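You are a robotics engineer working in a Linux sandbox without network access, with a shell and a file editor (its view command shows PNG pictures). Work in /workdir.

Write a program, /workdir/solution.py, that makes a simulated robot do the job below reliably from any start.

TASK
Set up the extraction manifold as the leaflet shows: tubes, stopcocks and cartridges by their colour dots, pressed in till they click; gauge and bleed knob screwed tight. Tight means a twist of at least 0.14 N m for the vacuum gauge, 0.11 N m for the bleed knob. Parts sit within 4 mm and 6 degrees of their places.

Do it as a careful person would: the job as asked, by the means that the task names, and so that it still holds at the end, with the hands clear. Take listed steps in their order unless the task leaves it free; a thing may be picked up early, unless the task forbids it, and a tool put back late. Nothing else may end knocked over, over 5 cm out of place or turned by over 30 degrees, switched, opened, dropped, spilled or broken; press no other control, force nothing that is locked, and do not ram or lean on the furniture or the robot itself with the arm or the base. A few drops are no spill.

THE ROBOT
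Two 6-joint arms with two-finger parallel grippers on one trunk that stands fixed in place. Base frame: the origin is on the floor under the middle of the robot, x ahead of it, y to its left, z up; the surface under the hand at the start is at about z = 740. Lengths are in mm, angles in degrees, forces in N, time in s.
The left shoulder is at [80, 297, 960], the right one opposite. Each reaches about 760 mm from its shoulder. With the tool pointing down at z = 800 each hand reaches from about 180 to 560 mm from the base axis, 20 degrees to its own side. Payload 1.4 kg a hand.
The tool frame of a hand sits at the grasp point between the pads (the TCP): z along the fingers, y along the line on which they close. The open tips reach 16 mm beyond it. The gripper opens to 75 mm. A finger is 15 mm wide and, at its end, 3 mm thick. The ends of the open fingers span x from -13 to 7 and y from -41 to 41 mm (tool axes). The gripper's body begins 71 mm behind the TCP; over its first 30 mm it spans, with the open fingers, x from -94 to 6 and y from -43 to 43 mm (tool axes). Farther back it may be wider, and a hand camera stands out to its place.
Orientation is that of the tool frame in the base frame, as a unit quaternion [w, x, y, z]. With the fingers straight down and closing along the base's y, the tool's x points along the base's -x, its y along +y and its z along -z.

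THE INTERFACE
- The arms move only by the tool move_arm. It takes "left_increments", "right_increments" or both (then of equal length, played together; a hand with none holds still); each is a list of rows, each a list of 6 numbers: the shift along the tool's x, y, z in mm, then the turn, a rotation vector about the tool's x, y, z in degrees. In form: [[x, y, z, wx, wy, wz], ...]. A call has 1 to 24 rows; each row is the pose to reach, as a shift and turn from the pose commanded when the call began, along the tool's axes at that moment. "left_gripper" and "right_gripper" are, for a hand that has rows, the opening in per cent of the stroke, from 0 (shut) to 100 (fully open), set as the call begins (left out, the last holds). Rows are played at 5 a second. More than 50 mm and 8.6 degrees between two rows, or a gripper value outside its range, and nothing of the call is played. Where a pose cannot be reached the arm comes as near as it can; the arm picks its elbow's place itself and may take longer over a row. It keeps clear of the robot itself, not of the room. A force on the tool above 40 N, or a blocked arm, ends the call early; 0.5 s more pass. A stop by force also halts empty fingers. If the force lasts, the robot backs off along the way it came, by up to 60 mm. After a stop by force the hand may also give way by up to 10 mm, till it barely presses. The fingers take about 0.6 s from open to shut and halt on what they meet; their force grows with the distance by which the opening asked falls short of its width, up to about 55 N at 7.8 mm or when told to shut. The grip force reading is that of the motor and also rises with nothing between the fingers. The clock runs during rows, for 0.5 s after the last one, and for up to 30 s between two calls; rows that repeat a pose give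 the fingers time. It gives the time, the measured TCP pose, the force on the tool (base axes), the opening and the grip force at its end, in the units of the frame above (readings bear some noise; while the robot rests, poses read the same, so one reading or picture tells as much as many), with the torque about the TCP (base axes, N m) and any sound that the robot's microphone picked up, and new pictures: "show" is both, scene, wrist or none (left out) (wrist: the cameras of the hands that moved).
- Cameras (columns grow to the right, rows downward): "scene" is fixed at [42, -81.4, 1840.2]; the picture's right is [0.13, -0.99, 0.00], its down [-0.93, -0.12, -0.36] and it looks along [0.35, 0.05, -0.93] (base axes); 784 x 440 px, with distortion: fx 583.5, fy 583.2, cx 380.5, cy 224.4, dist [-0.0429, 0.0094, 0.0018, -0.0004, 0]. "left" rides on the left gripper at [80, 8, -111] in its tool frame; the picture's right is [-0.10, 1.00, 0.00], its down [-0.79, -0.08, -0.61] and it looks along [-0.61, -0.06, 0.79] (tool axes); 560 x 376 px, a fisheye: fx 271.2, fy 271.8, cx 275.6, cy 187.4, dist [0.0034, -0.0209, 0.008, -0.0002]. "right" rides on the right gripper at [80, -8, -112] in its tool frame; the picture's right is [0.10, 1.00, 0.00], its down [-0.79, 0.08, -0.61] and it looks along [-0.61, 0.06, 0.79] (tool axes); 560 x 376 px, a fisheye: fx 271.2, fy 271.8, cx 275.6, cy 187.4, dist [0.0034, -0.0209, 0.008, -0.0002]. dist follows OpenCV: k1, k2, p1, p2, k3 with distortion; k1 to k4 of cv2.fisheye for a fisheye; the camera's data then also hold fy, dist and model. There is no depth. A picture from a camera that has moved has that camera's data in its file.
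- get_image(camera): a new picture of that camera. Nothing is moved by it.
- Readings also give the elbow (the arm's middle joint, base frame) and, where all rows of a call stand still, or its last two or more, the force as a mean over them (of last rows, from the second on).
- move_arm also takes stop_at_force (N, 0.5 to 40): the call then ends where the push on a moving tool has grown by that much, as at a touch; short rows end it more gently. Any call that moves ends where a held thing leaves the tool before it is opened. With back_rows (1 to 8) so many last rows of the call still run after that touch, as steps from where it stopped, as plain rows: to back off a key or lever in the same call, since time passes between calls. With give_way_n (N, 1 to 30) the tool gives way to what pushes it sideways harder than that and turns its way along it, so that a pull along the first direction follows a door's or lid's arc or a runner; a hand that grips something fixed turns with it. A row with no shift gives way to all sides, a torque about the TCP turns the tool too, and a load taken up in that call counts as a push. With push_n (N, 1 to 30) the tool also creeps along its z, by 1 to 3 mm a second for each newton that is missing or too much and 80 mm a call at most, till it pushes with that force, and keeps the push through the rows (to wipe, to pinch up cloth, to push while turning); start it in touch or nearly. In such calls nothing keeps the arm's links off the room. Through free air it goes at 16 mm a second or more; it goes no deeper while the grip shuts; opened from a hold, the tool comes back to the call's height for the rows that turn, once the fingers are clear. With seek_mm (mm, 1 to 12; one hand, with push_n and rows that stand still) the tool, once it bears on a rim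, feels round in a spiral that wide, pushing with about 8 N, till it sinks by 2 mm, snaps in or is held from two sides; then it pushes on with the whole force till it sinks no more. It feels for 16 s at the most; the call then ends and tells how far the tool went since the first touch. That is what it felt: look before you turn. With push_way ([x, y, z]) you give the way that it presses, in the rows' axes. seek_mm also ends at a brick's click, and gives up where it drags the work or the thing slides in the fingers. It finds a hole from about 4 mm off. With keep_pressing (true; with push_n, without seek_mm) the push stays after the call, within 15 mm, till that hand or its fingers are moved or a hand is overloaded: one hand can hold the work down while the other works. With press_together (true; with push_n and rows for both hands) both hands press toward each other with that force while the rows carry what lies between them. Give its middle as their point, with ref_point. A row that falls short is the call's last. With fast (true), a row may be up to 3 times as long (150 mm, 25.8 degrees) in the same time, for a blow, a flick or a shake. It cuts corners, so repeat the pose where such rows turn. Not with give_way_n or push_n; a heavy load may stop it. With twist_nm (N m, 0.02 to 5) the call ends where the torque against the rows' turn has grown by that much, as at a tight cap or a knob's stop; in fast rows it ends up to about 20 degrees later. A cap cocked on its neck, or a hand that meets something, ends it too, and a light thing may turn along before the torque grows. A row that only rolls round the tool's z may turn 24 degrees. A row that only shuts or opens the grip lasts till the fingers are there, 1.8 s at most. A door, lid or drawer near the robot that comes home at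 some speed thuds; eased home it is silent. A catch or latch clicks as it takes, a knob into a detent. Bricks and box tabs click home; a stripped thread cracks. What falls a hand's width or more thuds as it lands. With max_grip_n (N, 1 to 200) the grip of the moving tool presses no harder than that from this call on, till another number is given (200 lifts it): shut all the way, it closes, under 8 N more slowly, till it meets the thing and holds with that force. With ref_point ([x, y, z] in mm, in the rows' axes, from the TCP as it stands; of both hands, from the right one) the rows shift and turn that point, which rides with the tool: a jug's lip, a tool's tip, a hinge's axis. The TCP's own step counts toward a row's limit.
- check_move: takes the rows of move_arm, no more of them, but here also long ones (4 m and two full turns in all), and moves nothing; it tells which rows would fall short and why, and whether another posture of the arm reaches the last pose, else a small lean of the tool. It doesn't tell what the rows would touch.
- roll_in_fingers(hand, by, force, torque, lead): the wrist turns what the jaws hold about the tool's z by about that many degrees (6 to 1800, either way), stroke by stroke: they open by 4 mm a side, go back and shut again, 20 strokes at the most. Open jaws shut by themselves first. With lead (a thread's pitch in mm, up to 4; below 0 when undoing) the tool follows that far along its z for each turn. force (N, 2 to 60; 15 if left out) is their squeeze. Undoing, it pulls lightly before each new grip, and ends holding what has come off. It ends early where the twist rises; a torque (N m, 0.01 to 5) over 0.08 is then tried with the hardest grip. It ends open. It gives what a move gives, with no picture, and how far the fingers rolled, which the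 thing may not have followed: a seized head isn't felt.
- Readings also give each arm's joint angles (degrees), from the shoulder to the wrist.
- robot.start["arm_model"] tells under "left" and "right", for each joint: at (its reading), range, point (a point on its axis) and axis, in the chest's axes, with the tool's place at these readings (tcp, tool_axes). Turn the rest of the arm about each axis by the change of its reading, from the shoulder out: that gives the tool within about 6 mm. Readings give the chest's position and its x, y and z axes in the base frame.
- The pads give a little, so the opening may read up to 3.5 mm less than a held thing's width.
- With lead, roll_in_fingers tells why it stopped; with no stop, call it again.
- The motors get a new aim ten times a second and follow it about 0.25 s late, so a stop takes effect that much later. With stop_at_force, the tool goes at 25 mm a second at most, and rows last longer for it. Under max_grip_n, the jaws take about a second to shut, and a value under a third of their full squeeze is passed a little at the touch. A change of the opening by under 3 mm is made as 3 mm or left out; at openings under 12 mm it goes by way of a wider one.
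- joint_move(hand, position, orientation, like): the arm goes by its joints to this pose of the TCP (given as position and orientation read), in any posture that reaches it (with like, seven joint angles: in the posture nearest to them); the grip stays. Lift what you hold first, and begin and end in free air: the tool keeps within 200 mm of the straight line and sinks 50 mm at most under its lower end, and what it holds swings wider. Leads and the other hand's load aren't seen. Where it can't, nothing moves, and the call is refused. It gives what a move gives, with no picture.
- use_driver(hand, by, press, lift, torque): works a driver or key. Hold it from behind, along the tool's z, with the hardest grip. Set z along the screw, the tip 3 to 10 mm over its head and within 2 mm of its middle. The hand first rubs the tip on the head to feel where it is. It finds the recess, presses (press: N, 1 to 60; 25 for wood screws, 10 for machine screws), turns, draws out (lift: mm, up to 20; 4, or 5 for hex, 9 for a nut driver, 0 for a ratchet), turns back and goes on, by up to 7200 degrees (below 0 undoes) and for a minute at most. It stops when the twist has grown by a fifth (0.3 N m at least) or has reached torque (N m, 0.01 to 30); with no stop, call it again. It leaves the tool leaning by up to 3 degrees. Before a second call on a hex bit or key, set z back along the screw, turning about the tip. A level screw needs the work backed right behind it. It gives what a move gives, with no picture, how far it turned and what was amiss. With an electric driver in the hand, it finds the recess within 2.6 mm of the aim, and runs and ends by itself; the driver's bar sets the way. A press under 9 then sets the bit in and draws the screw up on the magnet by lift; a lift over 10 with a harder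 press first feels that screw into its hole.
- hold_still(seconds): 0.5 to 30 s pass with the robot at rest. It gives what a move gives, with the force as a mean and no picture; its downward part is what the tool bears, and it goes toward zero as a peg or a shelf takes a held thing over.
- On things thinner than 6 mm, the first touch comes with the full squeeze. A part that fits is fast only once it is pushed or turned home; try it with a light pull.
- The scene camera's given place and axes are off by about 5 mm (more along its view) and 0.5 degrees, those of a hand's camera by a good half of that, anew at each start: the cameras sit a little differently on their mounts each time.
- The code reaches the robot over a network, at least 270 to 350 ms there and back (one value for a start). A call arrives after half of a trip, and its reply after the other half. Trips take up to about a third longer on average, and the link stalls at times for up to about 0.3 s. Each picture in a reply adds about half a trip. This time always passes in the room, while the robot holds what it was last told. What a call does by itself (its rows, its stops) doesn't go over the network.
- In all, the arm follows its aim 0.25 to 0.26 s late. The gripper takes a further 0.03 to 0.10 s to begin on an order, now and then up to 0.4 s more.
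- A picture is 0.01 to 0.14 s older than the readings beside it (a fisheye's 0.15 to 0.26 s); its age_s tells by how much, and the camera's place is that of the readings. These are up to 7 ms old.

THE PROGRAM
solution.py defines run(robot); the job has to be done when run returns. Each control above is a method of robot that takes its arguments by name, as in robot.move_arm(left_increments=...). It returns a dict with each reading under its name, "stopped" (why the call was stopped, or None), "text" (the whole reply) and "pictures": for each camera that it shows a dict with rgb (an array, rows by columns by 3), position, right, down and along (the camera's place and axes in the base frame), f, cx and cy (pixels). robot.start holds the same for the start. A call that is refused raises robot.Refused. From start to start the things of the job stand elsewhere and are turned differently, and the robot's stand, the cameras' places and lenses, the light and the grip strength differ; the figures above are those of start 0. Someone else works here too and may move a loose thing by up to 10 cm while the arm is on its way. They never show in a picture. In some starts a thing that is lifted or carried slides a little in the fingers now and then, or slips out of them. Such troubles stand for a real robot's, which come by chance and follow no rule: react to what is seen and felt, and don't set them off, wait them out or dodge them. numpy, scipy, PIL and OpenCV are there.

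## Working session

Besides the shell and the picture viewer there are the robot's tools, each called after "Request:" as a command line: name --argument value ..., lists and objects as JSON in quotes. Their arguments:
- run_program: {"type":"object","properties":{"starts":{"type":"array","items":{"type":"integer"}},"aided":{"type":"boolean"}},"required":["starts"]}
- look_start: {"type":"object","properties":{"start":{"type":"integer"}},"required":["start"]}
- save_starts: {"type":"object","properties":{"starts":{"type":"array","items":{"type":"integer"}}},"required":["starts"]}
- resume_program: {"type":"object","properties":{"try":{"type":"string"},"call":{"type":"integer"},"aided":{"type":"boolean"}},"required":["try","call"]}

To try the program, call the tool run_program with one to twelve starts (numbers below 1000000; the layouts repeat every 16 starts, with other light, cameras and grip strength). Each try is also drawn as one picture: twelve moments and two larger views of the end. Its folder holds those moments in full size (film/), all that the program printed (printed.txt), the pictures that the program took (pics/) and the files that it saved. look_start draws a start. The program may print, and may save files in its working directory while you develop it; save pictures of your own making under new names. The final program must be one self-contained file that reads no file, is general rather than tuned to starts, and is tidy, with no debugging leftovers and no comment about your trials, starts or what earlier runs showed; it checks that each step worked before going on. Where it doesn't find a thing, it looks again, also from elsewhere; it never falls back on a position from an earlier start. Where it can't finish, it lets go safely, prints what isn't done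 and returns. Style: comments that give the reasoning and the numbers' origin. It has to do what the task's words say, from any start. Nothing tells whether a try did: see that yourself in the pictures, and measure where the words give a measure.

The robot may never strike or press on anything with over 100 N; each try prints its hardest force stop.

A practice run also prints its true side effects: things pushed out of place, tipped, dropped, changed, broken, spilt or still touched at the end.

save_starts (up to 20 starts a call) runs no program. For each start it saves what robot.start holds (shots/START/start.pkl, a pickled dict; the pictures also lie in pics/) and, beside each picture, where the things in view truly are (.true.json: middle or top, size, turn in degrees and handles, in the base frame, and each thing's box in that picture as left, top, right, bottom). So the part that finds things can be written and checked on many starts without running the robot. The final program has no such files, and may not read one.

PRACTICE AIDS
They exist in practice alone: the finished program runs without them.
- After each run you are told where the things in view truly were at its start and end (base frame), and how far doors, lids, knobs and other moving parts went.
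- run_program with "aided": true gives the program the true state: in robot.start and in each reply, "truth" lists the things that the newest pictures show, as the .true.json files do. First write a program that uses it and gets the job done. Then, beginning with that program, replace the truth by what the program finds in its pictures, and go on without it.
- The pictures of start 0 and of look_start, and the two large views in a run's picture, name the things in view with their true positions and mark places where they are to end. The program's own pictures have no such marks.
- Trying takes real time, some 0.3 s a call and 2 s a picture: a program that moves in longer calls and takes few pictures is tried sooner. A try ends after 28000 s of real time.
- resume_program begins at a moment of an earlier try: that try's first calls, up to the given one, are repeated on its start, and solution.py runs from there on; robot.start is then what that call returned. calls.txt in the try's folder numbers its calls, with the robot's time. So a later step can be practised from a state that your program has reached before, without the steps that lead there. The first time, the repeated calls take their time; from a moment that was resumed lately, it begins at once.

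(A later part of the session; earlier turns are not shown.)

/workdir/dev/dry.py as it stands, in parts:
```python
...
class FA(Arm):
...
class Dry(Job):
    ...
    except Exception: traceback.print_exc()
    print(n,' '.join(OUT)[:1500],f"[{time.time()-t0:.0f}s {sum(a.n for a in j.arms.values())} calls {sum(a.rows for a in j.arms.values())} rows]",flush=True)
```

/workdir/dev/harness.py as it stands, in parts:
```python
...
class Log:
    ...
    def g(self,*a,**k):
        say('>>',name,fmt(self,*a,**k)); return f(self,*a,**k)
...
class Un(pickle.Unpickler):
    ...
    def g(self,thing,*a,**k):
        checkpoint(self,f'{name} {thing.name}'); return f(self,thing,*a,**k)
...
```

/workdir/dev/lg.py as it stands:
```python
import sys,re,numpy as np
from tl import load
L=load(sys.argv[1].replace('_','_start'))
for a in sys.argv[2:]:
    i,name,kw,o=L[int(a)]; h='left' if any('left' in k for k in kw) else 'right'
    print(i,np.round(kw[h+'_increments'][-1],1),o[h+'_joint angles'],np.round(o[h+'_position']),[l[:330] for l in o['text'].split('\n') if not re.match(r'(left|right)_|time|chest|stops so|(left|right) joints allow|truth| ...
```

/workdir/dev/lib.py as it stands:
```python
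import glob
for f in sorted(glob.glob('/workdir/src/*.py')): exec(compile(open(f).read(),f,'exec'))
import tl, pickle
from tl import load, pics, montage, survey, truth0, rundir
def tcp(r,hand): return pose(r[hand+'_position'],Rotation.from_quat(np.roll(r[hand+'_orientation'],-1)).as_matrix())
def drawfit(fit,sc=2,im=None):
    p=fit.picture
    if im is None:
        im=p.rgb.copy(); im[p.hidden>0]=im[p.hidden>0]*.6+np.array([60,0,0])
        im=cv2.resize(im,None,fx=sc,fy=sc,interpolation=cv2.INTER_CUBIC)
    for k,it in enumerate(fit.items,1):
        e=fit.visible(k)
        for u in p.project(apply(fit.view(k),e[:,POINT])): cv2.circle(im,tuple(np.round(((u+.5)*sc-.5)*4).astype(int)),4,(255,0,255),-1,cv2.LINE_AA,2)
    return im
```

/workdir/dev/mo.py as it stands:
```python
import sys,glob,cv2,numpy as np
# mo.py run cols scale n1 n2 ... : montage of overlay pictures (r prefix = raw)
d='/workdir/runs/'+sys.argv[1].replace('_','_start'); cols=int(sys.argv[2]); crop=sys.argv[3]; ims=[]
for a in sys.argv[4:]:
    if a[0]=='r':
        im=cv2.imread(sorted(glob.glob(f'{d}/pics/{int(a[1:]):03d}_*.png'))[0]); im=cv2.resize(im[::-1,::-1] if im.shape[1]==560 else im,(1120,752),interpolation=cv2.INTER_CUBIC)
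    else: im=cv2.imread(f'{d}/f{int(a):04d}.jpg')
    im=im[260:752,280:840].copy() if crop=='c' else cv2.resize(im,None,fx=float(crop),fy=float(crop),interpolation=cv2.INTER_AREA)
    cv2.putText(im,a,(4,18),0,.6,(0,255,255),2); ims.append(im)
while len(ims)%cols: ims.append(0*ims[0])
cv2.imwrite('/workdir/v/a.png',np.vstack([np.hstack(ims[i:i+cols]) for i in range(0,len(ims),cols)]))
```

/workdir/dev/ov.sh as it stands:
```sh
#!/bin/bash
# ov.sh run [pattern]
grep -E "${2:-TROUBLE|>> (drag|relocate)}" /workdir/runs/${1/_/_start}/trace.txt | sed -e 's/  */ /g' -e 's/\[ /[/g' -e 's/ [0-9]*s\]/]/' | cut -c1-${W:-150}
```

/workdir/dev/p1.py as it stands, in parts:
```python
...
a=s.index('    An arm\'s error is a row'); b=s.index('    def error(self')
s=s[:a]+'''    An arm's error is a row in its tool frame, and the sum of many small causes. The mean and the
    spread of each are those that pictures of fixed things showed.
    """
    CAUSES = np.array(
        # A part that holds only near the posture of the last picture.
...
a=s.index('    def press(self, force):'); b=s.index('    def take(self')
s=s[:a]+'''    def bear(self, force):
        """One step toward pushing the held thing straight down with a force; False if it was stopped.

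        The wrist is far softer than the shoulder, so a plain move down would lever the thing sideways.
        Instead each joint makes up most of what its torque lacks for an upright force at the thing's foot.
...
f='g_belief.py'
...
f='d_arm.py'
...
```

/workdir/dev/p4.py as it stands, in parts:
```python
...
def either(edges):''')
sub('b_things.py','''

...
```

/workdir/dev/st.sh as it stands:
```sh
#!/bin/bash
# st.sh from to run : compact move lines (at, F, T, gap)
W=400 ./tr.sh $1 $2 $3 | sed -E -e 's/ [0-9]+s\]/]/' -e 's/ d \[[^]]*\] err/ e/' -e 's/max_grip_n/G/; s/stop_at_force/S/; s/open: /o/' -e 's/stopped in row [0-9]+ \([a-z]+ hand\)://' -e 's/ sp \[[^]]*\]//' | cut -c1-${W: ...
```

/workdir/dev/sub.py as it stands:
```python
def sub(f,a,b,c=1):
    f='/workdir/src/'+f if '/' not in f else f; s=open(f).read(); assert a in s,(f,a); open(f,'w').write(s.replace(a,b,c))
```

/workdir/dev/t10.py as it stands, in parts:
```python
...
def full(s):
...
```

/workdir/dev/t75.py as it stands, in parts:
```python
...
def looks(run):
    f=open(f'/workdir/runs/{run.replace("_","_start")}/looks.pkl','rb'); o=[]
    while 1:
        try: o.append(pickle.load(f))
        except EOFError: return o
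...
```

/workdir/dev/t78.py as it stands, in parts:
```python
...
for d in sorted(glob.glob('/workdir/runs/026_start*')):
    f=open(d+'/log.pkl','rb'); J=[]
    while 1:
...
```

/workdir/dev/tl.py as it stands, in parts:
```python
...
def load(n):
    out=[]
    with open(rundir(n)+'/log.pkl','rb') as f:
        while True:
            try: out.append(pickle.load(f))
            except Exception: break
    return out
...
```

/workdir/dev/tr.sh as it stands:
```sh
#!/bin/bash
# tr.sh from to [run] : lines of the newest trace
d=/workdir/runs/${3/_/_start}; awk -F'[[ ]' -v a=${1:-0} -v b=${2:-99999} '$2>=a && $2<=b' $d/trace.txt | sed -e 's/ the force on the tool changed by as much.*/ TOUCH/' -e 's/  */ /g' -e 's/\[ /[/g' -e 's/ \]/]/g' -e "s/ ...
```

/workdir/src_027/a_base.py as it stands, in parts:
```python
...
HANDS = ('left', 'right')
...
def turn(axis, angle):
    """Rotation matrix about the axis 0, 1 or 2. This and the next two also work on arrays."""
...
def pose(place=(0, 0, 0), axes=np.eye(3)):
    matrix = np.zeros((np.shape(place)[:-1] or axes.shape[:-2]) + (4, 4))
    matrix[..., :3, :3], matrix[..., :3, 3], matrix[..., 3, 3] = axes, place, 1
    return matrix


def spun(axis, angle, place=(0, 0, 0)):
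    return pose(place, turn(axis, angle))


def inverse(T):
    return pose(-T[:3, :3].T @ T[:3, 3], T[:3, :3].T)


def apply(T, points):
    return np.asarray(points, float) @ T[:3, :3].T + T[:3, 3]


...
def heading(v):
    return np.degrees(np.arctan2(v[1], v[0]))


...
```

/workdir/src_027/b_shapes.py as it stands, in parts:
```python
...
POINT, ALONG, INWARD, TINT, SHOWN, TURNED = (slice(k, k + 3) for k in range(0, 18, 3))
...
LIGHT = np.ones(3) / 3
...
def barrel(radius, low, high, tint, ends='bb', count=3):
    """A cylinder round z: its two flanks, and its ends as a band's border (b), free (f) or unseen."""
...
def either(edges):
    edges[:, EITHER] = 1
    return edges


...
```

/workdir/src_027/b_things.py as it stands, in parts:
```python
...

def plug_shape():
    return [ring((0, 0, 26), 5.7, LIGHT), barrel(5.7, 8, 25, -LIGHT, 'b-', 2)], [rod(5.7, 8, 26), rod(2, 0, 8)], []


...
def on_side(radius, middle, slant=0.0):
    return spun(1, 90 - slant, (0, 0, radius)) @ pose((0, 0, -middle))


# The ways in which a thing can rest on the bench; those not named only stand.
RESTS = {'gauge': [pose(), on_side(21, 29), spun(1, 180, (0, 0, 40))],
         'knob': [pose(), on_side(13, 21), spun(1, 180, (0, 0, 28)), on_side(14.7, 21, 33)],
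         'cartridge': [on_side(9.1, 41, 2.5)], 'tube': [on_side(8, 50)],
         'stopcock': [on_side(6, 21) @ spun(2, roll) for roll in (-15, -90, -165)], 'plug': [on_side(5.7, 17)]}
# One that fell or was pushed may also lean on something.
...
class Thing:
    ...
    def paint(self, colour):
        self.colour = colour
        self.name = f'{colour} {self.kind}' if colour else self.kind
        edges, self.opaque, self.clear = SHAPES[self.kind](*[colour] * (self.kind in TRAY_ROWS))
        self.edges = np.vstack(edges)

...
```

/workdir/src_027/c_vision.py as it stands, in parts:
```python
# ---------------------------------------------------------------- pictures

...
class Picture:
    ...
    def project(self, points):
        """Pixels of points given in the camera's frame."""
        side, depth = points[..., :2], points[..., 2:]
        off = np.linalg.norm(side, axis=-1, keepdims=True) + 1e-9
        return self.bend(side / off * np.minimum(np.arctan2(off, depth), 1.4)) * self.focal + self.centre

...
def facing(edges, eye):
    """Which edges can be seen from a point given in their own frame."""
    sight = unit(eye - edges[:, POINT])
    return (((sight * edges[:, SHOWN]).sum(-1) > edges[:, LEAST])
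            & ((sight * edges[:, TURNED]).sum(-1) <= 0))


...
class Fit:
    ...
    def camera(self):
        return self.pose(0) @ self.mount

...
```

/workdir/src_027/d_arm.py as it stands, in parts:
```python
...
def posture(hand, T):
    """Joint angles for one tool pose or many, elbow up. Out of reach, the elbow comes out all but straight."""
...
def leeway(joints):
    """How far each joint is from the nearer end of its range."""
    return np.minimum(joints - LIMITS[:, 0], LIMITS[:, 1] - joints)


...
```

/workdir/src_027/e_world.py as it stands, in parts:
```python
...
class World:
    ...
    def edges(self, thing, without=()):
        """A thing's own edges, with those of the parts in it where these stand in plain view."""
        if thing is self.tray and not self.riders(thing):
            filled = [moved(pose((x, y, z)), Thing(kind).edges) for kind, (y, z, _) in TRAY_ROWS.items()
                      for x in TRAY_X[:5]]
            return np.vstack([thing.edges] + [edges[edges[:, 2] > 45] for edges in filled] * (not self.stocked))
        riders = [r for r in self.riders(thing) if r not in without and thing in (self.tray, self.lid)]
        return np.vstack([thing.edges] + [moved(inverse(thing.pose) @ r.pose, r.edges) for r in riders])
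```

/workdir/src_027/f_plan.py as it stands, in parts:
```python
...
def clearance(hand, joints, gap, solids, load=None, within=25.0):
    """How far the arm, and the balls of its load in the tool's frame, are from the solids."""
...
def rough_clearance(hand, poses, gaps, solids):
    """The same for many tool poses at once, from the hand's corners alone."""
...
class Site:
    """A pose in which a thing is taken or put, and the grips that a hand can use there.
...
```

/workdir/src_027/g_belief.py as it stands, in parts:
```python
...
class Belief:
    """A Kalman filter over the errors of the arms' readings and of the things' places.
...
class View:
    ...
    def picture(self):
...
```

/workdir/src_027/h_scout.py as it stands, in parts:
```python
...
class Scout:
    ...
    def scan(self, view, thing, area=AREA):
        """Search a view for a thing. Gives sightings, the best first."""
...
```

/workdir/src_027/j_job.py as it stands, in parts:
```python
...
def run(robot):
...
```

```bash
cd /workdir/dev; W=170 ./st.sh 58 81 027_73 | grep -v scan | head -34; python lg.py 027_73 70 160 | cut -c1-400; W=170 ./st.sh 76 84 027_75 | grep -v scan | head -12;  python lg.py 027_75 83 | cut -c1-400; python lg.py 027_77 470 | cut -c1-400; ./ov.sh 027_75 "found gauge"
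```

```text
[58] r 19 e [-0.3 1.2 -1.8] 0.2 at [275.7 -556.2 974.9] F [1.2 -1.2 0.4] T [1 3 -1] gap 74.9 
[59] l 15 e [-0.9 -0.1 1.5] 0.4 at [314.6 337.7 855.5] F [0.7 0.5 0.2] T [2 0 0] gap 74.9 {o75.0}
[60] look l d [0.3 -0.2 -0.9 -0. 0. 0.] tray:448/85
[60] found purple cartridge in 60 49 0.96 [322.9 321.2 747.2] [0.8 0.6 0.] 38.8
[60] look l d [-0.2 -0.1 -0.1 -0. 0. 0.] tray:447/85 purple_cartridge:48/94
[60] CHECKPOINT fit_valve gauge
[60] >> seize gauge@bench[626. -204.7 739.9] right lean25 tilt10 h30
[61] l 15 e [1.1 -0.2 0.3] 0.5 at [277. 557.2 977.] F [-0.5 -0.3 0.6] T [-1 1 0] gap 74.9 
[62] r 23 e [-0.3 -1.7 0.6] 0.5 at [617.8 -267.6 835.8] F [-3.1 -0.1 -0.5] T [1 1 2] gap 60.8 {o61.3}
[63] r 6 e [2.1 -0.8 1.6] 0.4 at [626.7 -206.8 809.6] F [-3.4 -0.3 0.7] T [-1 1 0] gap 60.8 {o61.3}
[64] look r d [1.3 0.3 -1.3 0.2 0. -0.] lid:52/81 leaflet:40/78 gauge:57/80
[65] r 4 e [-2.6 -0.8 -2.] 0.4 at [621.7 -206. 789.5] F [-4.4 -0.6 0.2] T [0 -2 0] gap 60.8 
[66] look r d [0. 0.4 0.1 0. 0. -0.] lid:53/85 leaflet:40/89 gauge:53/74
[67] r 5 e [2.6 0.5 2.2] 0.3 at [627.2 -205.7 775.6] F [-2.7 -0.2 -0.4] T [1 -4 -1] gap 60.8 {S: 6}
[68] r 1 e [2.4 0.9 1.1] 0.3 at [627. -205.4 774.5] F [-1.8 0.4 0.3] T [3 1 -2] gap 43.6 {G: 200, o0.0}
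[69] r 4 e [-1.9 -0.6 0.6] 0.1 at [625. -206. 805.2] F [-3.3 -0.6 -0.8] T [2 -2 3] gap 43.6 
[69] >> put gauge@tank[-32. -93.3 27.5]
[70] TROUBLE the gauge slipped out
[70] >> relocate gauge
[70] >> inspect gauge [608.9 -270.3] missed 0
[71] r 8 e [0.7 0.8 -1.6] 0.3 at [555.7 -304.6 870.1] F [2. 0. 0.4] T [1 3 -2] gap 0.0 
[72] r 4 e [0.3 0.9 2.6] 0.2 at [555.4 -304.8 839.2] F [0. 1.4 1.7] T [0 4 2] gap 74.9 {o75.0}
[73] look r d [-0.4 -0.1 -0.5 0. -0.1 -0.] lid:155/96 tank:52/96 tray:167/65 leaflet:36/100
[74] r 20 e [-0.5 -1.3 -2.] 0.4 at [275.5 -558.7 974.7] F [0. 0.5 -0.4] T [2 -4 4] gap 74.9 
[75] l 23 e [-1.3 -0.3 -0.9] 0.3 at [569.2 228.3 961.4] F [-1.6 -0.1 -0.2] T [4 6 -2] gap 74.9 {o75.0}
[76] l 15 e [-1.3 -1.5 0.6] 0.3 at [528.8 -60.9 936.9] F [-0.1 1.2 0.3] T [-1 -1 -7] gap 74.9 {o75.0}
[77] look l d [0.2 -0.9 -1. 0. -0.3 0.] lid:151/77 rack:122/99 tank:119/100 leaflet:52/81 stand:44/100
[78] l 23 e [3.5 0.1 -1.1] 0.4 at [466.6 449.9 974.3] F [0.8 0.5 -0.7] T [3 5 -2] gap 74.9 
[79] l 15 e [0.3 0.2 -1.2] 0.3 at [276.3 557.6 975.5] F [0.5 0.4 1.7] T [0 -5 -1] gap 74.9 
[80] r 23 e [-0.4 -0.9 0.] 0.2 at [505.7 -182.7 936.3] F [-0.8 -0.3 -0.2] T [-2 -2 -4] gap 74.9 {o75.0}
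[81] look r d [-0.1 -0.2 -0.3 -0. 0. -0.] lid:143/100 tank:126/100 tray:24/100 leaflet:65/92
[81] found gauge in 81 52 0.61 [648.3 -156.3 761.] [-0.9 0.5 0.] 152.3
[81] look r d [-0.2 -0. -0.2 0. -0. -0.] lid:155/96 tank:52/96 tray:167/65 leaflet:36/97 gauge:23/44
[81] look l d [0. 0. -0.1 -0. -0. 0.] lid:151/77 rack:122/99 tank:119/100 leaflet:52/81 stand:44/100 gauge:41/59
70 [  9.8 -56.9 -75.2   3.7   0.2   6. ] [0.4, 63.7, 0.0, 37.4, 56.1, 76.7, -9.7] [ 620. -265.  853.] ['stopped in row 5 (right hand): the held thing left the tool; the commanded pose is now the measured one']
160 [  87.7   50.  -193.9   -1.     0.8    0.1] [-7.8, 16.4, 0.0, 97.1, 54.8, 112.8, 62.4] [ 425. -379.  929.] ['stopped in row 6 (right hand): the held thing left the tool; the commanded pose is now the measured one']
[76] r 4 e [0.4 0.1 -0.5] 0.1 at [343.5 -101.7 807.3] F [-0.9 -1. 1.8] T [-1 1 3] gap 58.1 {o58.0}
[77] look r d [-0.4 0.2 -0.6 -0.1 -0. -0.1] rack:68/91 tank:56/98 tray:40/73 stand:59/87 leaflet:35/88 gauge:60/83
[78] r 3 e [-0.6 -0.8 0.6] 0.3 at [342.6 -102. 791.9] F [-0.1 0. 0.3] T [0 5 0] gap 58.1 
[79] look r d [-0. 0.2 0.2 -0. 0. -0.] lid:11/69 rack:17/100 tank:57/100 stand:57/85 leaflet:34/94 gauge:53/65
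[80] r 5 e [0.3 1. 0.5] 0.2 at [343.9 -100.2 773.8] F [0.2 -0.6 0.1] T [1 3 0] gap 58.1 {S: 6}
[81] r 1 e [0.3 1.1 0.3] 0.3 at [343.9 -100.1 773.6] F [0.1 0.1 3.] T [-1 -1 1] gap 40.6 {G: 200, o0.0}
[82] r 4 e [-0.6 -1.2 -1.6] 0.2 at [342.9 -100.7 802.] F [1. 0.1 -2.2] T [1 -2 -1] gap 40.6 
[82] >> put gauge@tank[-32. -93.3 27.5]
[83] TROUBLE the gauge slipped out
[83] >> relocate gauge
[83] >> inspect gauge [344.3 -19.] missed 0
[84] r 23 e [-0.7 0.1 -0.4] 0.4 at [335.5 -514.6 955.3] F [0.2 0.1 -0.3] T [-4 -6 0] gap 0.0 
83 [-38.7  72.1   5.5  -0.1  -0.1  -0.2] [46.8, 22.6, 0.0, 119.3, 9.7, 98.4, 16.9] [340. -18. 817.] ['stopped in row 6 (right hand): the held thing left the tool; the commanded pose is now the measured one']
470 [-80.    6.5  49.2  -1.3   0.   -4. ] [26.9, 32.9, 0.0, 70.8, 59.4, 92.7, 18.8] [455.  93. 939.] ['stopped in row 6 (left hand): the held thing left the tool; the commanded pose is now the measured one']
[61] found gauge in 61 56 0.84 [344.5 -99.7 740. ] [-0. -0. 1.] -0.0
[88] found gauge in 88 56 0.8 [345.7 -36.9 740. ] [-0. 0. 1.] 0.0
```

```bash
cd /workdir/dev; cat > ck.py <<'EOF'
# load a checkpoint's world offline
from dry import *
import glob,pickle
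class Un(pickle.Unpickler):
    def persistent_load(s,n): return None if n=='LOG' else globals()[n]
def ckpt(run,call):
    fs=sorted(glob.glob(f"/workdir/runs/{run.replace('_','_start')}/s0*.pkl")+glob.glob(f"/workdir/runs/{run.replace('_','_start')}/s1*.pkl")); f=[f for f in fs if int(f[-8:-4])>=call][0]
    job=Un(open(f,'rb')).load()
    for t in job.world.things: t.paint(t.colour)
    return job
def dry_of(run,call):
    o=ckpt(run,call); j=Dry.__new__(Dry); j.world=o.world; j.belief=Belief(j.world); j.arms={h:FA(h,j.belief) for h in HANDS}; j.reasons={}; return j
EOF
cat > t80.py <<'EOF'
from ck import *
j=dry_of('027_73',100); w=j.world; g=w.gauge
np.set_printoptions(precision=1)
for t in (w.tank,w.leaflet,w.lid,g): print(t.name,t.pose[:3,3],heading(t.pose[:,0]))
mid=apply(g.pose,(0,0,29)); print('in tank',apply(inverse(w.tank.pose),mid),'in leaflet',apply(inverse(w.leaflet.pose),mid))
site=Site(w,g,None,g.pose)
rng=np.random.default_rng(0); N=400000
axes=turn(2,rng.uniform(0,360,N))@turn(0,rng.uniform(-70,70,N))@turn(1,180-rng.uniform(-70,80,N))
for name,gap,pt in (('pinch',48,mid),('closed tip on top',0,mid+(0,0,22))):
  poses=pose(pt)@pose(axes=axes)@pose((0,0,-13))
  for hand in HANDS:
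    J=posture(hand,poses); ok=leeway(J).min(1)>0
    room=rough_clearance(hand,poses[ok],np.full(ok.sum(),gap),site.others)
    print(name,hand,ok.sum(),(room>0).sum(),room.max())
    for k in np.argsort(-room)[:3]:
        P=poses[ok][k]; print('   z',P[:3,2],'y',P[:3,1],'J',J[ok][k],clearance(hand,J[ok][k],gap,site.others),clearance(hand,J[ok][k],gap,site.own))
EOF
OMP_NUM_THREADS=1 python t80.py
```

```text
tank [ 512.2 -110.7  740.9] -83.81845749173219
leaflet [710.6 -68.6 740.4] -85.46904842561969
lid [ 643.7 -389.6  739.1] -93.65870752092351
gauge [ 649.3 -155.4  761. ] 153.2853466080149
in tank [ 43.6 107.1  20. ] in leaflet [ 66.9 -92.8  20.5]
pinch left 29209 36 0.928249770085813
   z [ 0.4 -0.6 -0.7] y [ 0.4 -0.6  0.7] J [  38.4   84.3   29.8   22.7   77.8 -105.7] -27.239242253466557 1.0231169222545458
   z [ 0.4 -0.6 -0.7] y [ 0.4 -0.6  0.7] J [ 39.4  83.7  31.4  20.1  81.1 -99. ] -23.471744165438167 0.8078102635942278
   z [ 0.4 -0.6 -0.7] y [ 0.3 -0.6  0.7] J [  38.5   84.2   30.    22.9   78.1 -108.1] -26.649369237459624 0.6818202106531519
pinch right 90141 2070 7.595422292532518
   z [ 0.3  0.3 -0.9] y [0.4 0.8 0.4] J [ 9.  78.1 28.8 53.3 77.5 41. ] -2.7269705701904217 2.7088147348023597
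   z [ 0.3  0.3 -0.9] y [0.4 0.8 0.4] J [ 7.9 78.2 29.7 52.1 73.2 39.7] -1.8624715061233728 2.820590791105886
   z [ 0.3  0.4 -0.9] y [0.4 0.8 0.5] J [ 6.4 78.6 30.7 50.7 68.  41. ] -2.1711852252775605 2.399916315796734
closed tip on top left 30454 926 8.0
   z [ 0.4 -0.7 -0.6] y [ 0.6 -0.3  0.7] J [ 36.9  76.8  43.4   8.5  71.4 -81.1] -30.400353926573736 -4.304799551016444
   z [ 0.4 -0.7 -0.6] y [ 0.6 -0.3  0.8] J [ 37.5  76.6  43.7   9.   73.7 -85.8] -28.950910806911892 -3.6689106149933792
   z [ 0.5 -0.7 -0.5] y [ 0.6 -0.2  0.8] J [ 37.5  74.1  52.8  -3.8  74.  -76.3] -27.67654316139494 -4.440925994629243
closed tip on top right 89921 5132 8.0
   z [ 0.2  0.7 -0.7] y [-0.6  0.6  0.5] J [  4.2  74.8  37.3  43.5  45.9 -16.2] 1.4546503536274797 -6.300055661544016
   z [ 0.2  0.8 -0.6] y [-0.6  0.6  0.6] J [  2.8  80.   29.1  47.6  39.7 -16.5] 0.8708291004602291 -6.4256326516484545
   z [ 0.3  0.8 -0.5] y [-0.6 -0.3 -0.7] J [   4.2   56.4   83.7    7.4   38.  -111.9] -35.641983060395 -5.689964924731305
```

```bash
cd /workdir/dev; for r in 027_67 027_64; do W=150 ./ov.sh $r ">> (seize|put|inspect gauge)|found gauge|TROUBLE|scan gauge|look.*gauge" | awk -F'[][]' '$2>=55 && $2<=160' | sed -E 's/ d \[[^]]*\] sp \[[^]]*\]//' | grep -v "^\[[0-9]*\] look" | head -42; echo; done
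```

```text
[59] >> seize gauge@bench[633.4 -74.3 739.4] right lean45 tilt-10 h30
[64] >> inspect gauge [633.2 -74.5] missed 0
[70] scan gauge 70 43/80@629,-176^0.4 42/78@649,-172^0.3 37/79@644,-178^0.3
[74] scan gauge 74 29/47@620,-181^0.0 33/49@619,-184^-0.3 29/45@626,-181^-0.0
[74] found gauge in 70 47 0.76 [632.7 -194.6 749. ] [0.1 0.9 0.4] 87.3
[74] TROUBLE the gauge was not seen where it had been
[74] >> seize gauge@bench[630. -189.5 747.1] right lean95 tilt0 h30
[84] >> inspect gauge [633.4 -171.8] missed 0
[88] scan gauge 88 27/44@631,-179^-0.0 26/46@613,-185^-0.4 27/44@638,-175^0.4
[90] scan gauge 90 18/54@647,-142^-0.0 26/43@628,-179^-0.0 24/41@629,-179^-0.0
[90] found gauge in 90 30 0.43 [620.7 -194. 761. ] [0.5 0.9 -0. ] -173.2
[90] TROUBLE the gauge was not seen where it had been
[93] >> inspect gauge [629.4 -177.4] missed 0
[96] scan gauge 96 29/54@632,-179^0.0 26/51@632,-181^0.0 19/51@635,-177^1.0
[99] scan gauge 99 6/38@564,-309^-0.0 5/38@568,-297^-0.4 1/51@552,-298^-1.0
[102] scan gauge 102 39/54@634,-172^0.4 37/53@635,-170^0.4 35/52@626,-197^-0.3
[102] found gauge in 96 38 0.56 [631.6 -188.2 748.4] [0.1 0.9 0.4] 84.3
[102] TROUBLE the gauge was not seen where it had been
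[120] >> inspect gauge [338.9 9.3] missed 0
[123] scan gauge 123 21/49@333,-2^0.3 21/39@332,-7^-0.0 20/43@333,-4^0.4
[125] scan gauge 125 24/41@331,-3^0.0 26/44@333,1^0.4 8/44@353,28^-0.0
[125] found gauge in 125 24 0.44 [324.7 -11.1 744.9] [0.6 0.7 0.4] 50.1
[125] >> seize gauge@bench[321.4 -13.5 750.2] right lean55 tilt0 h30
[127] TROUBLE the gauge is not quite where it seemed
[127] >> seize gauge@bench[321.8 -12.1 747.4] right lean50 tilt0 h30
[135] >> put gauge@tank[-32. -93.3 27.5]

[60] >> seize gauge@bench[245.9 22.5 740. ] right lean25 tilt0 h30
[65] >> inspect gauge [245.9 22.5] missed 0
[68] scan gauge 68 54/77@227,-57^-1.0 54/77@227,-57^-1.0 21/38@220,-49^0.4
[70] scan gauge 70 43/58@228,-58^-1.0 43/58@228,-58^-1.0 14/41@220,-55^-0.5
[70] found gauge in 68 38 0.72 [227.7 -57.5 780. ] [0. -0. -1.] -180.0
[70] TROUBLE the gauge was not seen where it had been
[70] >> seize gauge@bench[228.1 -57.7 780. ] left lean140 tilt0 h30
[80] >> inspect gauge [228.4 -58.7] missed 0
[85] scan gauge 85 58/71@229,-58^-1.0 58/71@229,-58^-1.0 -7/39@221,-72^0.3
[90] scan gauge 90 43/58@229,-59^-1.0 43/58@229,-59^-1.0 22/39@226,-53^-0.4
[90] found gauge in 85 49 0.7 [228.2 -58.3 780. ] [-0. -0. -1.] 180.0
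[90] TROUBLE the gauge was not seen where it had been
[90] >> seize gauge@bench[228.3 -58.3 780. ] left lean140 tilt0 h30
[102] >> put gauge@bench[265. 29. 761.]
[116] >> seize gauge@bench[267.6 26. 761. ] left lean65 tilt0 h30
[126] >> put gauge@tank[-32. -93.3 27.5]
```

```bash
cd /workdir/dev; ls ../runs/027_start67/f00[6-9]*.jpg ../runs/027_start67/f01[0-4]*.jpg | sed 's/.*f0//; s/.jpg//' | tr '\n' ' '; python mo.py 027_67 4 c 70 74 82 102 123 125 127 131; python -c "
import cv2; im=cv2.imread('/workdir/v/a.png'); cv2.imwrite('/workdir/v/a.png',cv2.resize(im,None,fx=.8,fy=.8,interpolation=cv2.INTER_AREA))"
```

```text
064 070 074 079 082 088 090 093 096 099 102 105 108 123 125 127 129 132 138 140 142 [ WARN:0@0.026] global loadsave.cpp:275 findDecoder imread_('/workdir/runs/027_start67/f0131.jpg'): can't open/read file: check file path/integrity
Traceback (most recent call last):
  File "/workdir/dev/mo.py", line 8, in <module>
    im=im[260:752,280:840].copy() if crop=='c' else cv2.resize(im,None,fx=float(crop),fy=float(crop),interpolation=cv2.INTER_AREA)
       ~~^^^^^^^^^^^^^^^^^
TypeError: 'NoneType' object is not subscriptable
```

View /workdir/v/a.png

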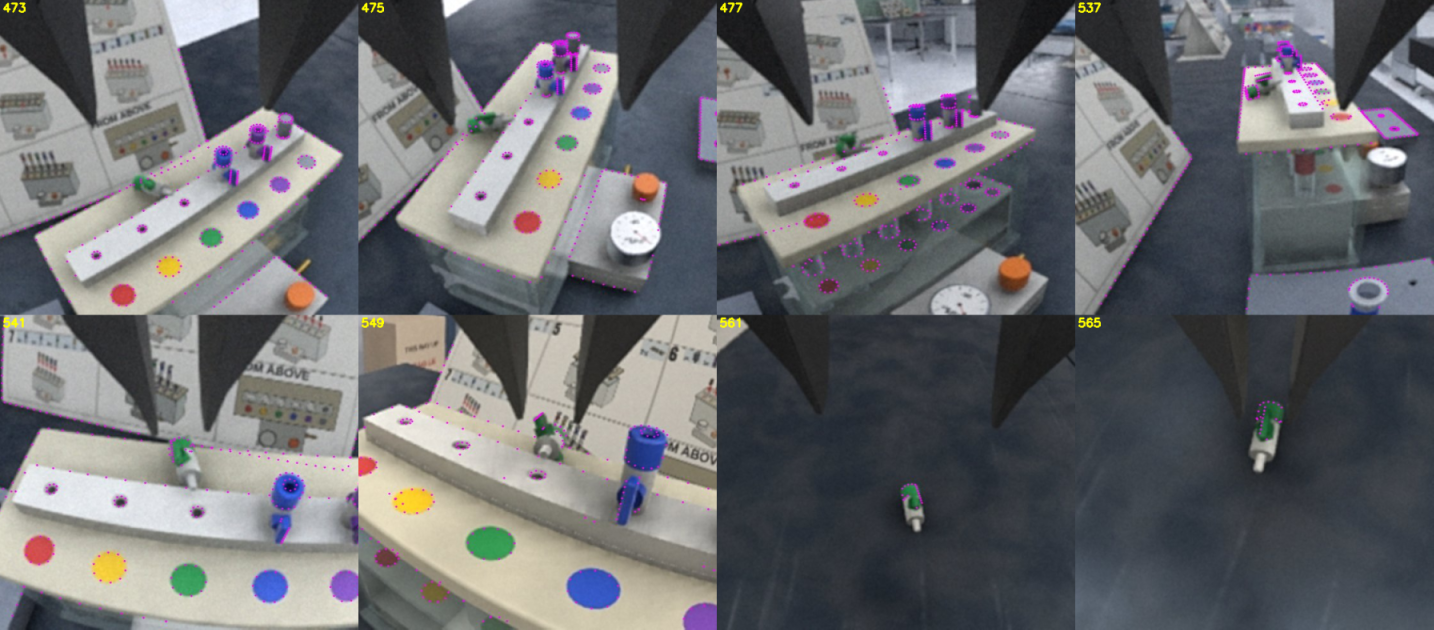

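```bash
cd /workdir/dev; python - <<'EOF'
s=open('mo.py').read()
s=s.replace("    im=im[260:752,280:840].copy() if","    if im is None: continue\n    im=cv2.resize(im[260:752,280:840],None,fx=.7,fy=.7,interpolation=cv2.INTER_AREA) if")
open('mo.py','w').write(s)
EOF
python mo.py 027_67 4 c 70 74 82 102 123 125 127 132
```

```text
(no output)
```

View /workdir/v/a.png

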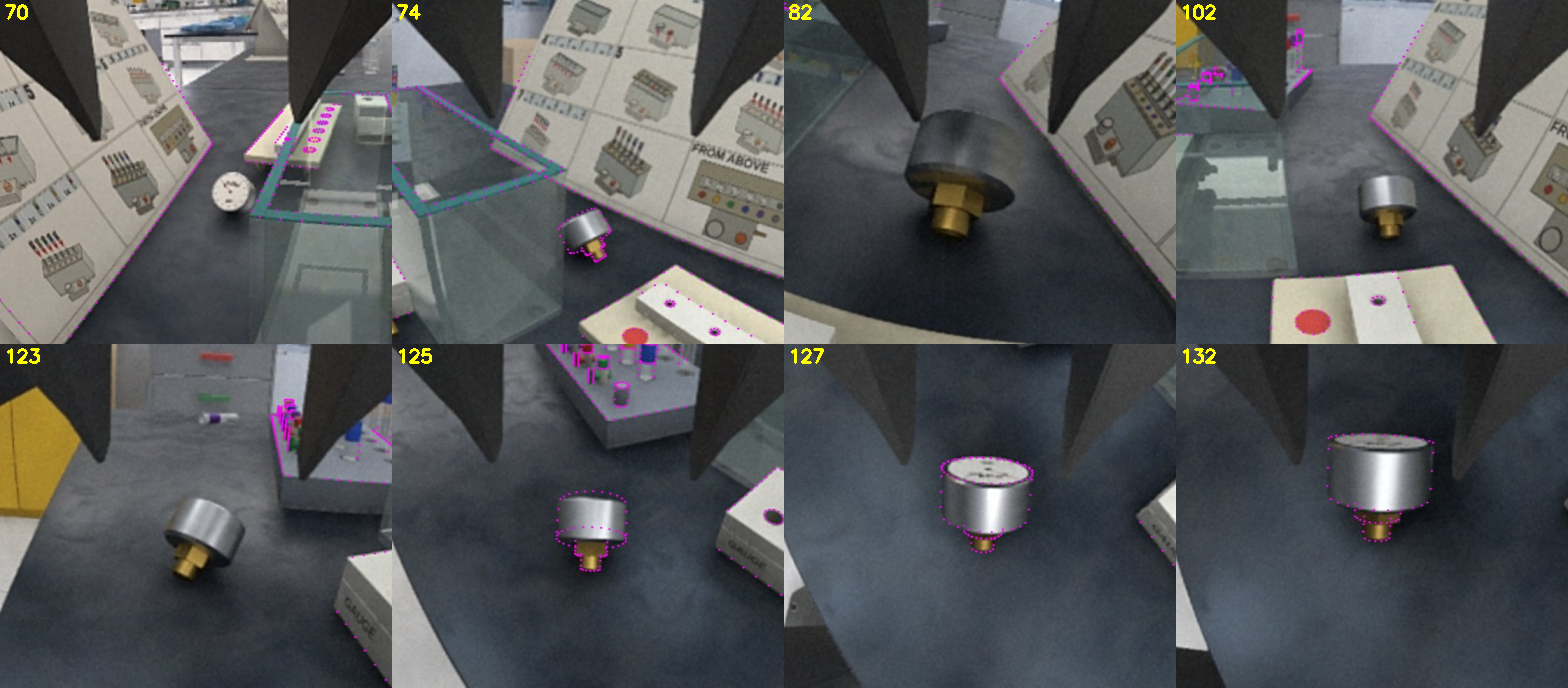

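```bash
cd /workdir/dev; cat > lk.py <<'EOF'
# recorded looks of a run: picture + tool pose
from ck import *
def looks(run):
    d='/workdir/runs/'+run.replace('_','_start'); L={}
    with open(d+'/looks.pkl','rb') as f:
        while True:
            try: r=pickle.load(f); L[r['n']]=r
            except EOFError: break
    with open(d+'/log.pkl','rb') as f:
        while True:
            try: n,name,kw,o=pickle.load(f)
            except EOFError: break
            if n in L: L[n]['data']=o['pictures'][L[n]['hand']]
    return L
def data_of(r):
    p=dict(r['data']); p['rgb']=cv2.imdecode(np.frombuffer(p['rgb'],np.uint8),1); return p
class FV(View):
    def __init__(s,j,r):
        s.arm=j.arms[r['hand']]; s.arm.mount=r['mount']; s.data=data_of(r); s.gap=r['gap']; s.T=r['tool']; s.joints=posture(r['hand'],s.T); s.load=None; s.n=r['n']
    def tool(s): return s.T
def crop(v,point,half=30,sc=5,edges=None,T=None):
    p=v.picture(); C=inverse(v.camera()); c=p.project(apply(C,point)); k=half*271/np.linalg.norm(apply(C,point)); z=half*sc/k
    M=np.array([[-z,0,half*sc+z*c[0]],[0,-z,half*sc+z*c[1]]]); im=cv2.warpAffine(p.rgb[:,:,::-1].copy(),M,(2*half*sc,)*2,flags=cv2.INTER_CUBIC)
    if edges is not None:
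        e=edges[facing(edges,apply(inverse(T),v.camera()[:3,3]))]
        for u in p.project(apply(C@T,e[:,POINT])): cv2.circle(im,tuple(np.rint((M@np.r_[u,1])*4).astype(int)),5,(255,0,255),-1,cv2.LINE_AA,2)
    cv2.putText(im,str(v.n),(3,14),0,.5,(0,255,255),1); return im
def sheet(ims,cols):
    ims=ims+[0*ims[0]]*(-len(ims)%cols); cv2.imwrite('/workdir/v/a.png',np.vstack([np.hstack(ims[i:i+cols]) for i in range(0,len(ims),cols)]))
EOF
cat > t81.py <<'EOF'
from lk import *
L=looks('027_77'); j=ckpt('027_77',665); ims=[]
ns=[n for n in L if n>560 and n<1012 and 'green stopcock' in L[n]['things'] and np.linalg.norm(L[n]['things']['green stopcock'][0][:3,3]-L[n]['tool'][:3,3])<60]
print(len(ns))
for n in ns[1::3][:18]:
    T=L[n]['things']['green stopcock'][0]; ims.append(crop(FV(j,L[n]),apply(T,(0,0,18)),25,5))
sheet(ims,6)
EOF
OMP_NUM_THREADS=1 python t81.py
```

```text
53
```

View /workdir/v/a.png

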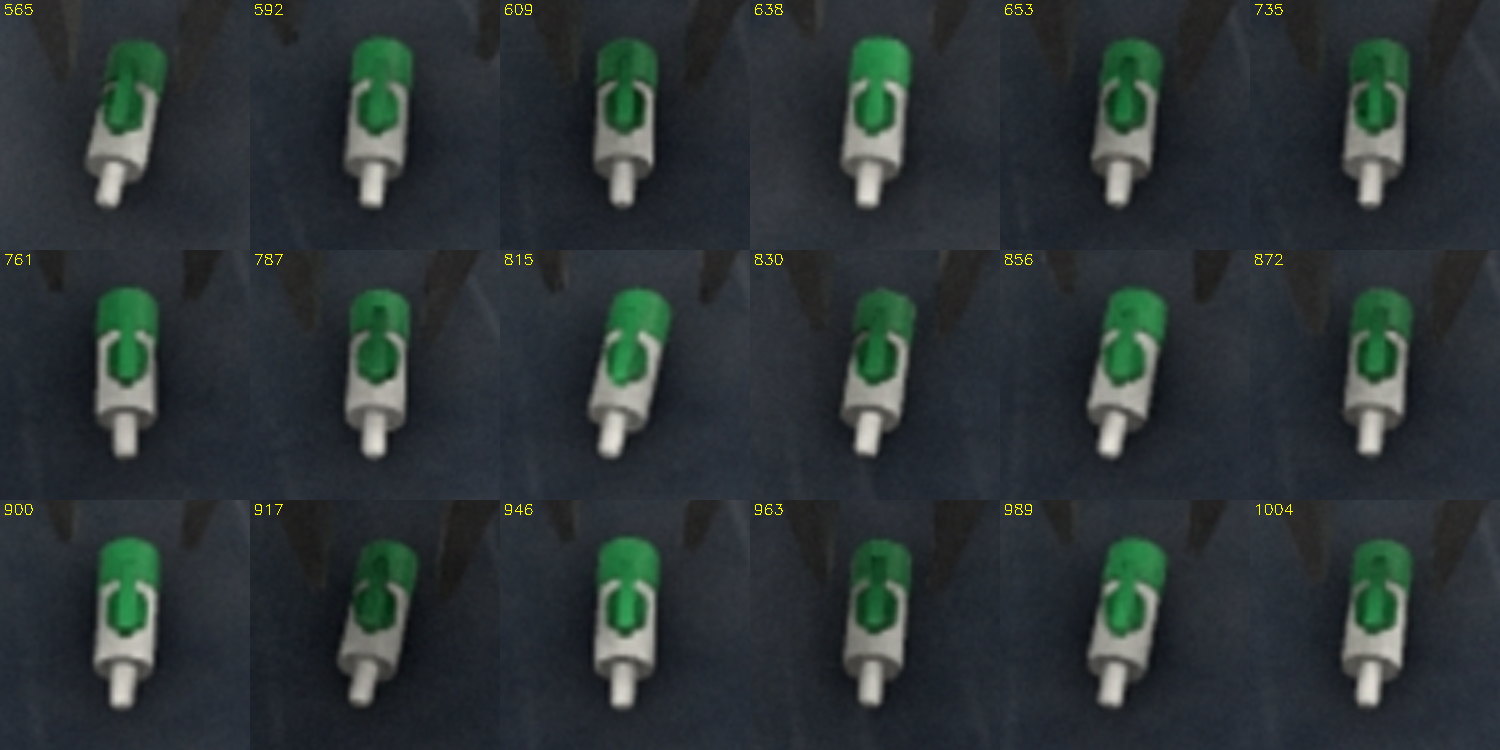

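```bash
cd /workdir/dev; cat > e1.py <<'EOF'
from sub import sub
sub('b_things.py',"""RESTS = {'gauge': [pose(), on_side(21, 29), spun(1, 180, (0, 0, 40))],""","""RESTS = {'gauge': [pose(), on_side(21, 29), spun(1, 180, (0, 0, 40)), on_side(22.8, 29, 40)],""")
sub('b_things.py',"""for roll in (-15, -90, -165)]""","""for roll in range(-162, 0, 36)]""")
sub('b_things.py',"""def plug_shape():
""","""def luer_outline():
    \"\"\"The stem and body of a stopcock or the plug, which only stand out away from the pale tray and lid.\"\"\"
    return either(np.vstack([barrel(2, 0, 7, LIGHT, 'f-'), barrel(5.8, 8, 26, LIGHT, 'f-', 4)]))


def plug_shape():
""")
sub('e_world.py',"""        riders = [r for r in self.riders(thing) if r not in without""","""        if thing.kind in ('stopcock', 'plug'):
            return np.vstack([luer_outline(), thing.edges[thing.edges[:, TINT].max(1) > 0]])
        riders = [r for r in self.riders(thing) if r not in without""")
EOF
python e1.py; cat > t82.py <<'EOF'
from lk import *
run,call,name=sys.argv[1:4]
L=looks(run); j=ckpt(run,int(call)); ims=[]; w=j.world; t=[t for t in w.things if t.name==name.replace('_',' ')][0]
for n in map(int,sys.argv[4:]):
    r=L[n]; v=FV(j,r)
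    for o in w.things:
        if o.name in r['things']: o.pose=r['things'][o.name][0]
    ref=[L[m]['things'][t.name][0] for m in sorted(L) if m>=n and t.name in L[m]['things']][1]; mid=apply(ref,(0,0,20))
    t.astray=True; t.seat=None; t0=time.time(); S=j.scan(v,t,[(mid[0]-140,mid[0]+140),(mid[1]-140,mid[1]+140)])
    print(n,f'{time.time()-t0:.0f}s',' '.join(f'{s.merit:.0f}/{s.share*100:.0f}@{s.middle[0]:.0f},{s.middle[1]:.0f},{s.middle[2]:.0f}h{heading(s.pose[:,2]):.0f}^{s.pose[2,2]:.1f}r{s.pose[2,0]:.1f}' for s in S[:4]))
    ims.append(crop(v,S[0].middle,35,3,w.edges(t),S[0].pose) if S else crop(v,mid,35,3))
sheet(ims,7)
EOF
export OMP_NUM_THREADS=1; python t82.py 027_67 150 gauge 70 74 82 88 90 96 102 123 125; cp ../v/a.png ../v/b.png; python t82.py 027_77 665 green_stopcock 473 475 477 481 486 535 537 541 561 563 574 576 590 605; python -c "
import cv2,numpy as np; cv2.imwrite('/workdir/v/a.png',np.vstack([cv2.imread('/workdir/v/b.png'),cv2.imread('/workdir/v/a.png')]))"
```

```text
70 1s 61/98@632,-174,755h84^0.6r-0.8 49/85@628,-168,758h75^0.6r-0.8 46/83@629,-174,759h74^0.4r-0.9 42/78@648,-170,762h138^0.3r-0.9
74 1s 49/71@632,-173,756h82^0.6r-0.8 49/69@632,-173,756h91^0.6r-0.8 45/65@631,-175,758h88^0.6r-0.8 32/49@622,-182,769h56^-0.3r-0.9
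82 1s 40/57@635,-166,753h80^0.6r-0.8 22/39@633,-180,764h86^0.4r-0.9 22/39@632,-176,760h84^0.4r-0.9 9/44@633,-172,755h85^0.6r-0.8
88 1s 40/61@638,-169,754h79^0.6r-0.8 38/58@635,-172,756h81^0.6r-0.8 33/52@636,-172,756h91^0.6r-0.8 32/52@636,-171,756h89^0.6r-0.8
90 1s 40/60@636,-171,756h84^0.6r-0.8 39/59@637,-170,755h78^0.6r-0.8 34/54@636,-171,756h87^0.6r-0.8 32/51@641,-170,754h69^0.6r-0.8
96 1s 55/74@634,-172,756h83^0.6r-0.8 55/73@635,-171,755h84^0.6r-0.8 52/72@634,-172,756h84^0.6r-0.8 36/52@637,-167,754h77^0.6r-0.8
102 1s 53/71@634,-171,755h85^0.6r-0.8 51/68@634,-172,756h84^0.6r-0.8 51/67@635,-169,754h83^0.6r-0.8 34/51@637,-168,755h76^0.6r-0.8
123 2s 43/64@334,4,756h39^0.6r-0.8 29/59@334,1,756h51^0.6r-0.8 31/49@334,3,756h50^0.6r-0.8 23/48@334,2,756h47^0.6r-0.8
125 1s 44/63@333,1,756h50^0.6r-0.8 42/61@333,1,756h51^0.6r-0.8 41/59@333,1,756h49^0.6r-0.8 39/58@332,0,757h51^0.6r-0.8
473 0s 15/76@607,75,751h18^0.0r-0.0 11/62@495,110,882h11^-0.0r0.0 7/52@496,111,880h23^-0.0r0.6 5/50@607,71,745h179^-0.0r-1.0
475 0s 17/59@605,-17,749h-98^0.0r1.0 16/65@496,109,884h31^0.0r0.5 14/57@607,-6,751h54^0.0r-0.0 13/59@497,108,882h49^0.0r0.5
477 0s 10/60@504,105,884h-27^-0.0r-0.6 8/54@414,103,882h-15^-0.0r0.6 8/54@500,104,887h-37^0.0r-0.6 6/54@507,109,882h-32^-0.0r1.0
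481 0s 9/56@499,121,879h55^-0.0r0.6 6/56@499,121,883h76^0.0r0.6 6/54@500,123,880h56^-0.0r-0.9 3/48@504,125,878h109^0.1r0.9
486 0s 25/78@496,111,884h34^-0.0r0.5 22/69@497,108,879h41^0.0r0.5 4/48@495,111,876h34^-0.0r-1.0 3/42@566,20,748h-92^-0.0r-0.6
535 0s 22/75@485,103,885h-132^-0.0r-0.5 13/61@494,109,885h29^-0.1r0.5 10/57@495,111,883h54^0.0r0.5 9/53@493,110,880h41^0.0r0.0
537 0s 33/84@494,109,884h22^-0.0r0.0 23/73@495,106,886h17^-0.1r0.6 19/70@495,108,885h15^-0.0r-0.6 21/67@494,104,885h33^-0.0r0.5
541 0s 11/58@501,113,878h41^-0.1r-0.1 8/56@498,111,881h19^-0.0r-0.0 7/52@602,147,750h24^0.0r0.6 5/50@604,146,750h13^0.0r-0.0
561 0s 31/79@495,-302,748h12^-0.0r-0.0 30/78@494,-300,747h12^-0.0r0.6 29/75@494,-302,749h12^-0.0r-0.0 28/73@496,-306,745h12^-0.0r-1.0
563 0s 38/86@494,-302,748h13^-0.0r0.0 38/86@494,-302,748h12^-0.0r0.0 23/63@493,-298,745h13^-0.0r1.0 23/64@494,-304,748h13^-0.0r-0.6
574 0s 39/86@344,-340,748h-13^-0.0r0.0 39/86@343,-339,749h-12^-0.0r0.0 30/69@345,-336,745h-13^-0.0r1.0 25/67@343,-343,745h-13^-0.0r-1.0
576 0s 35/78@342,-341,748h-12^-0.0r0.0 32/75@342,-340,750h-15^-0.0r0.0 18/60@342,-345,746h-13^-0.0r-1.0 17/57@344,-340,743h7^0.0r-1.0
590 0s 31/79@344,-341,748h-19^-0.0r0.0 25/70@343,-343,747h-18^-0.0r-0.6 23/67@345,-338,745h-19^-0.0r1.0 20/61@343,-345,745h-19^-0.0r-1.0
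605 0s 38/81@344,-341,746h-3^0.0r0.0 35/78@343,-340,749h-5^-0.0r0.0 24/67@344,-338,747h-5^-0.0r0.6 22/63@344,-345,745h-5^-0.0r-1.0
```

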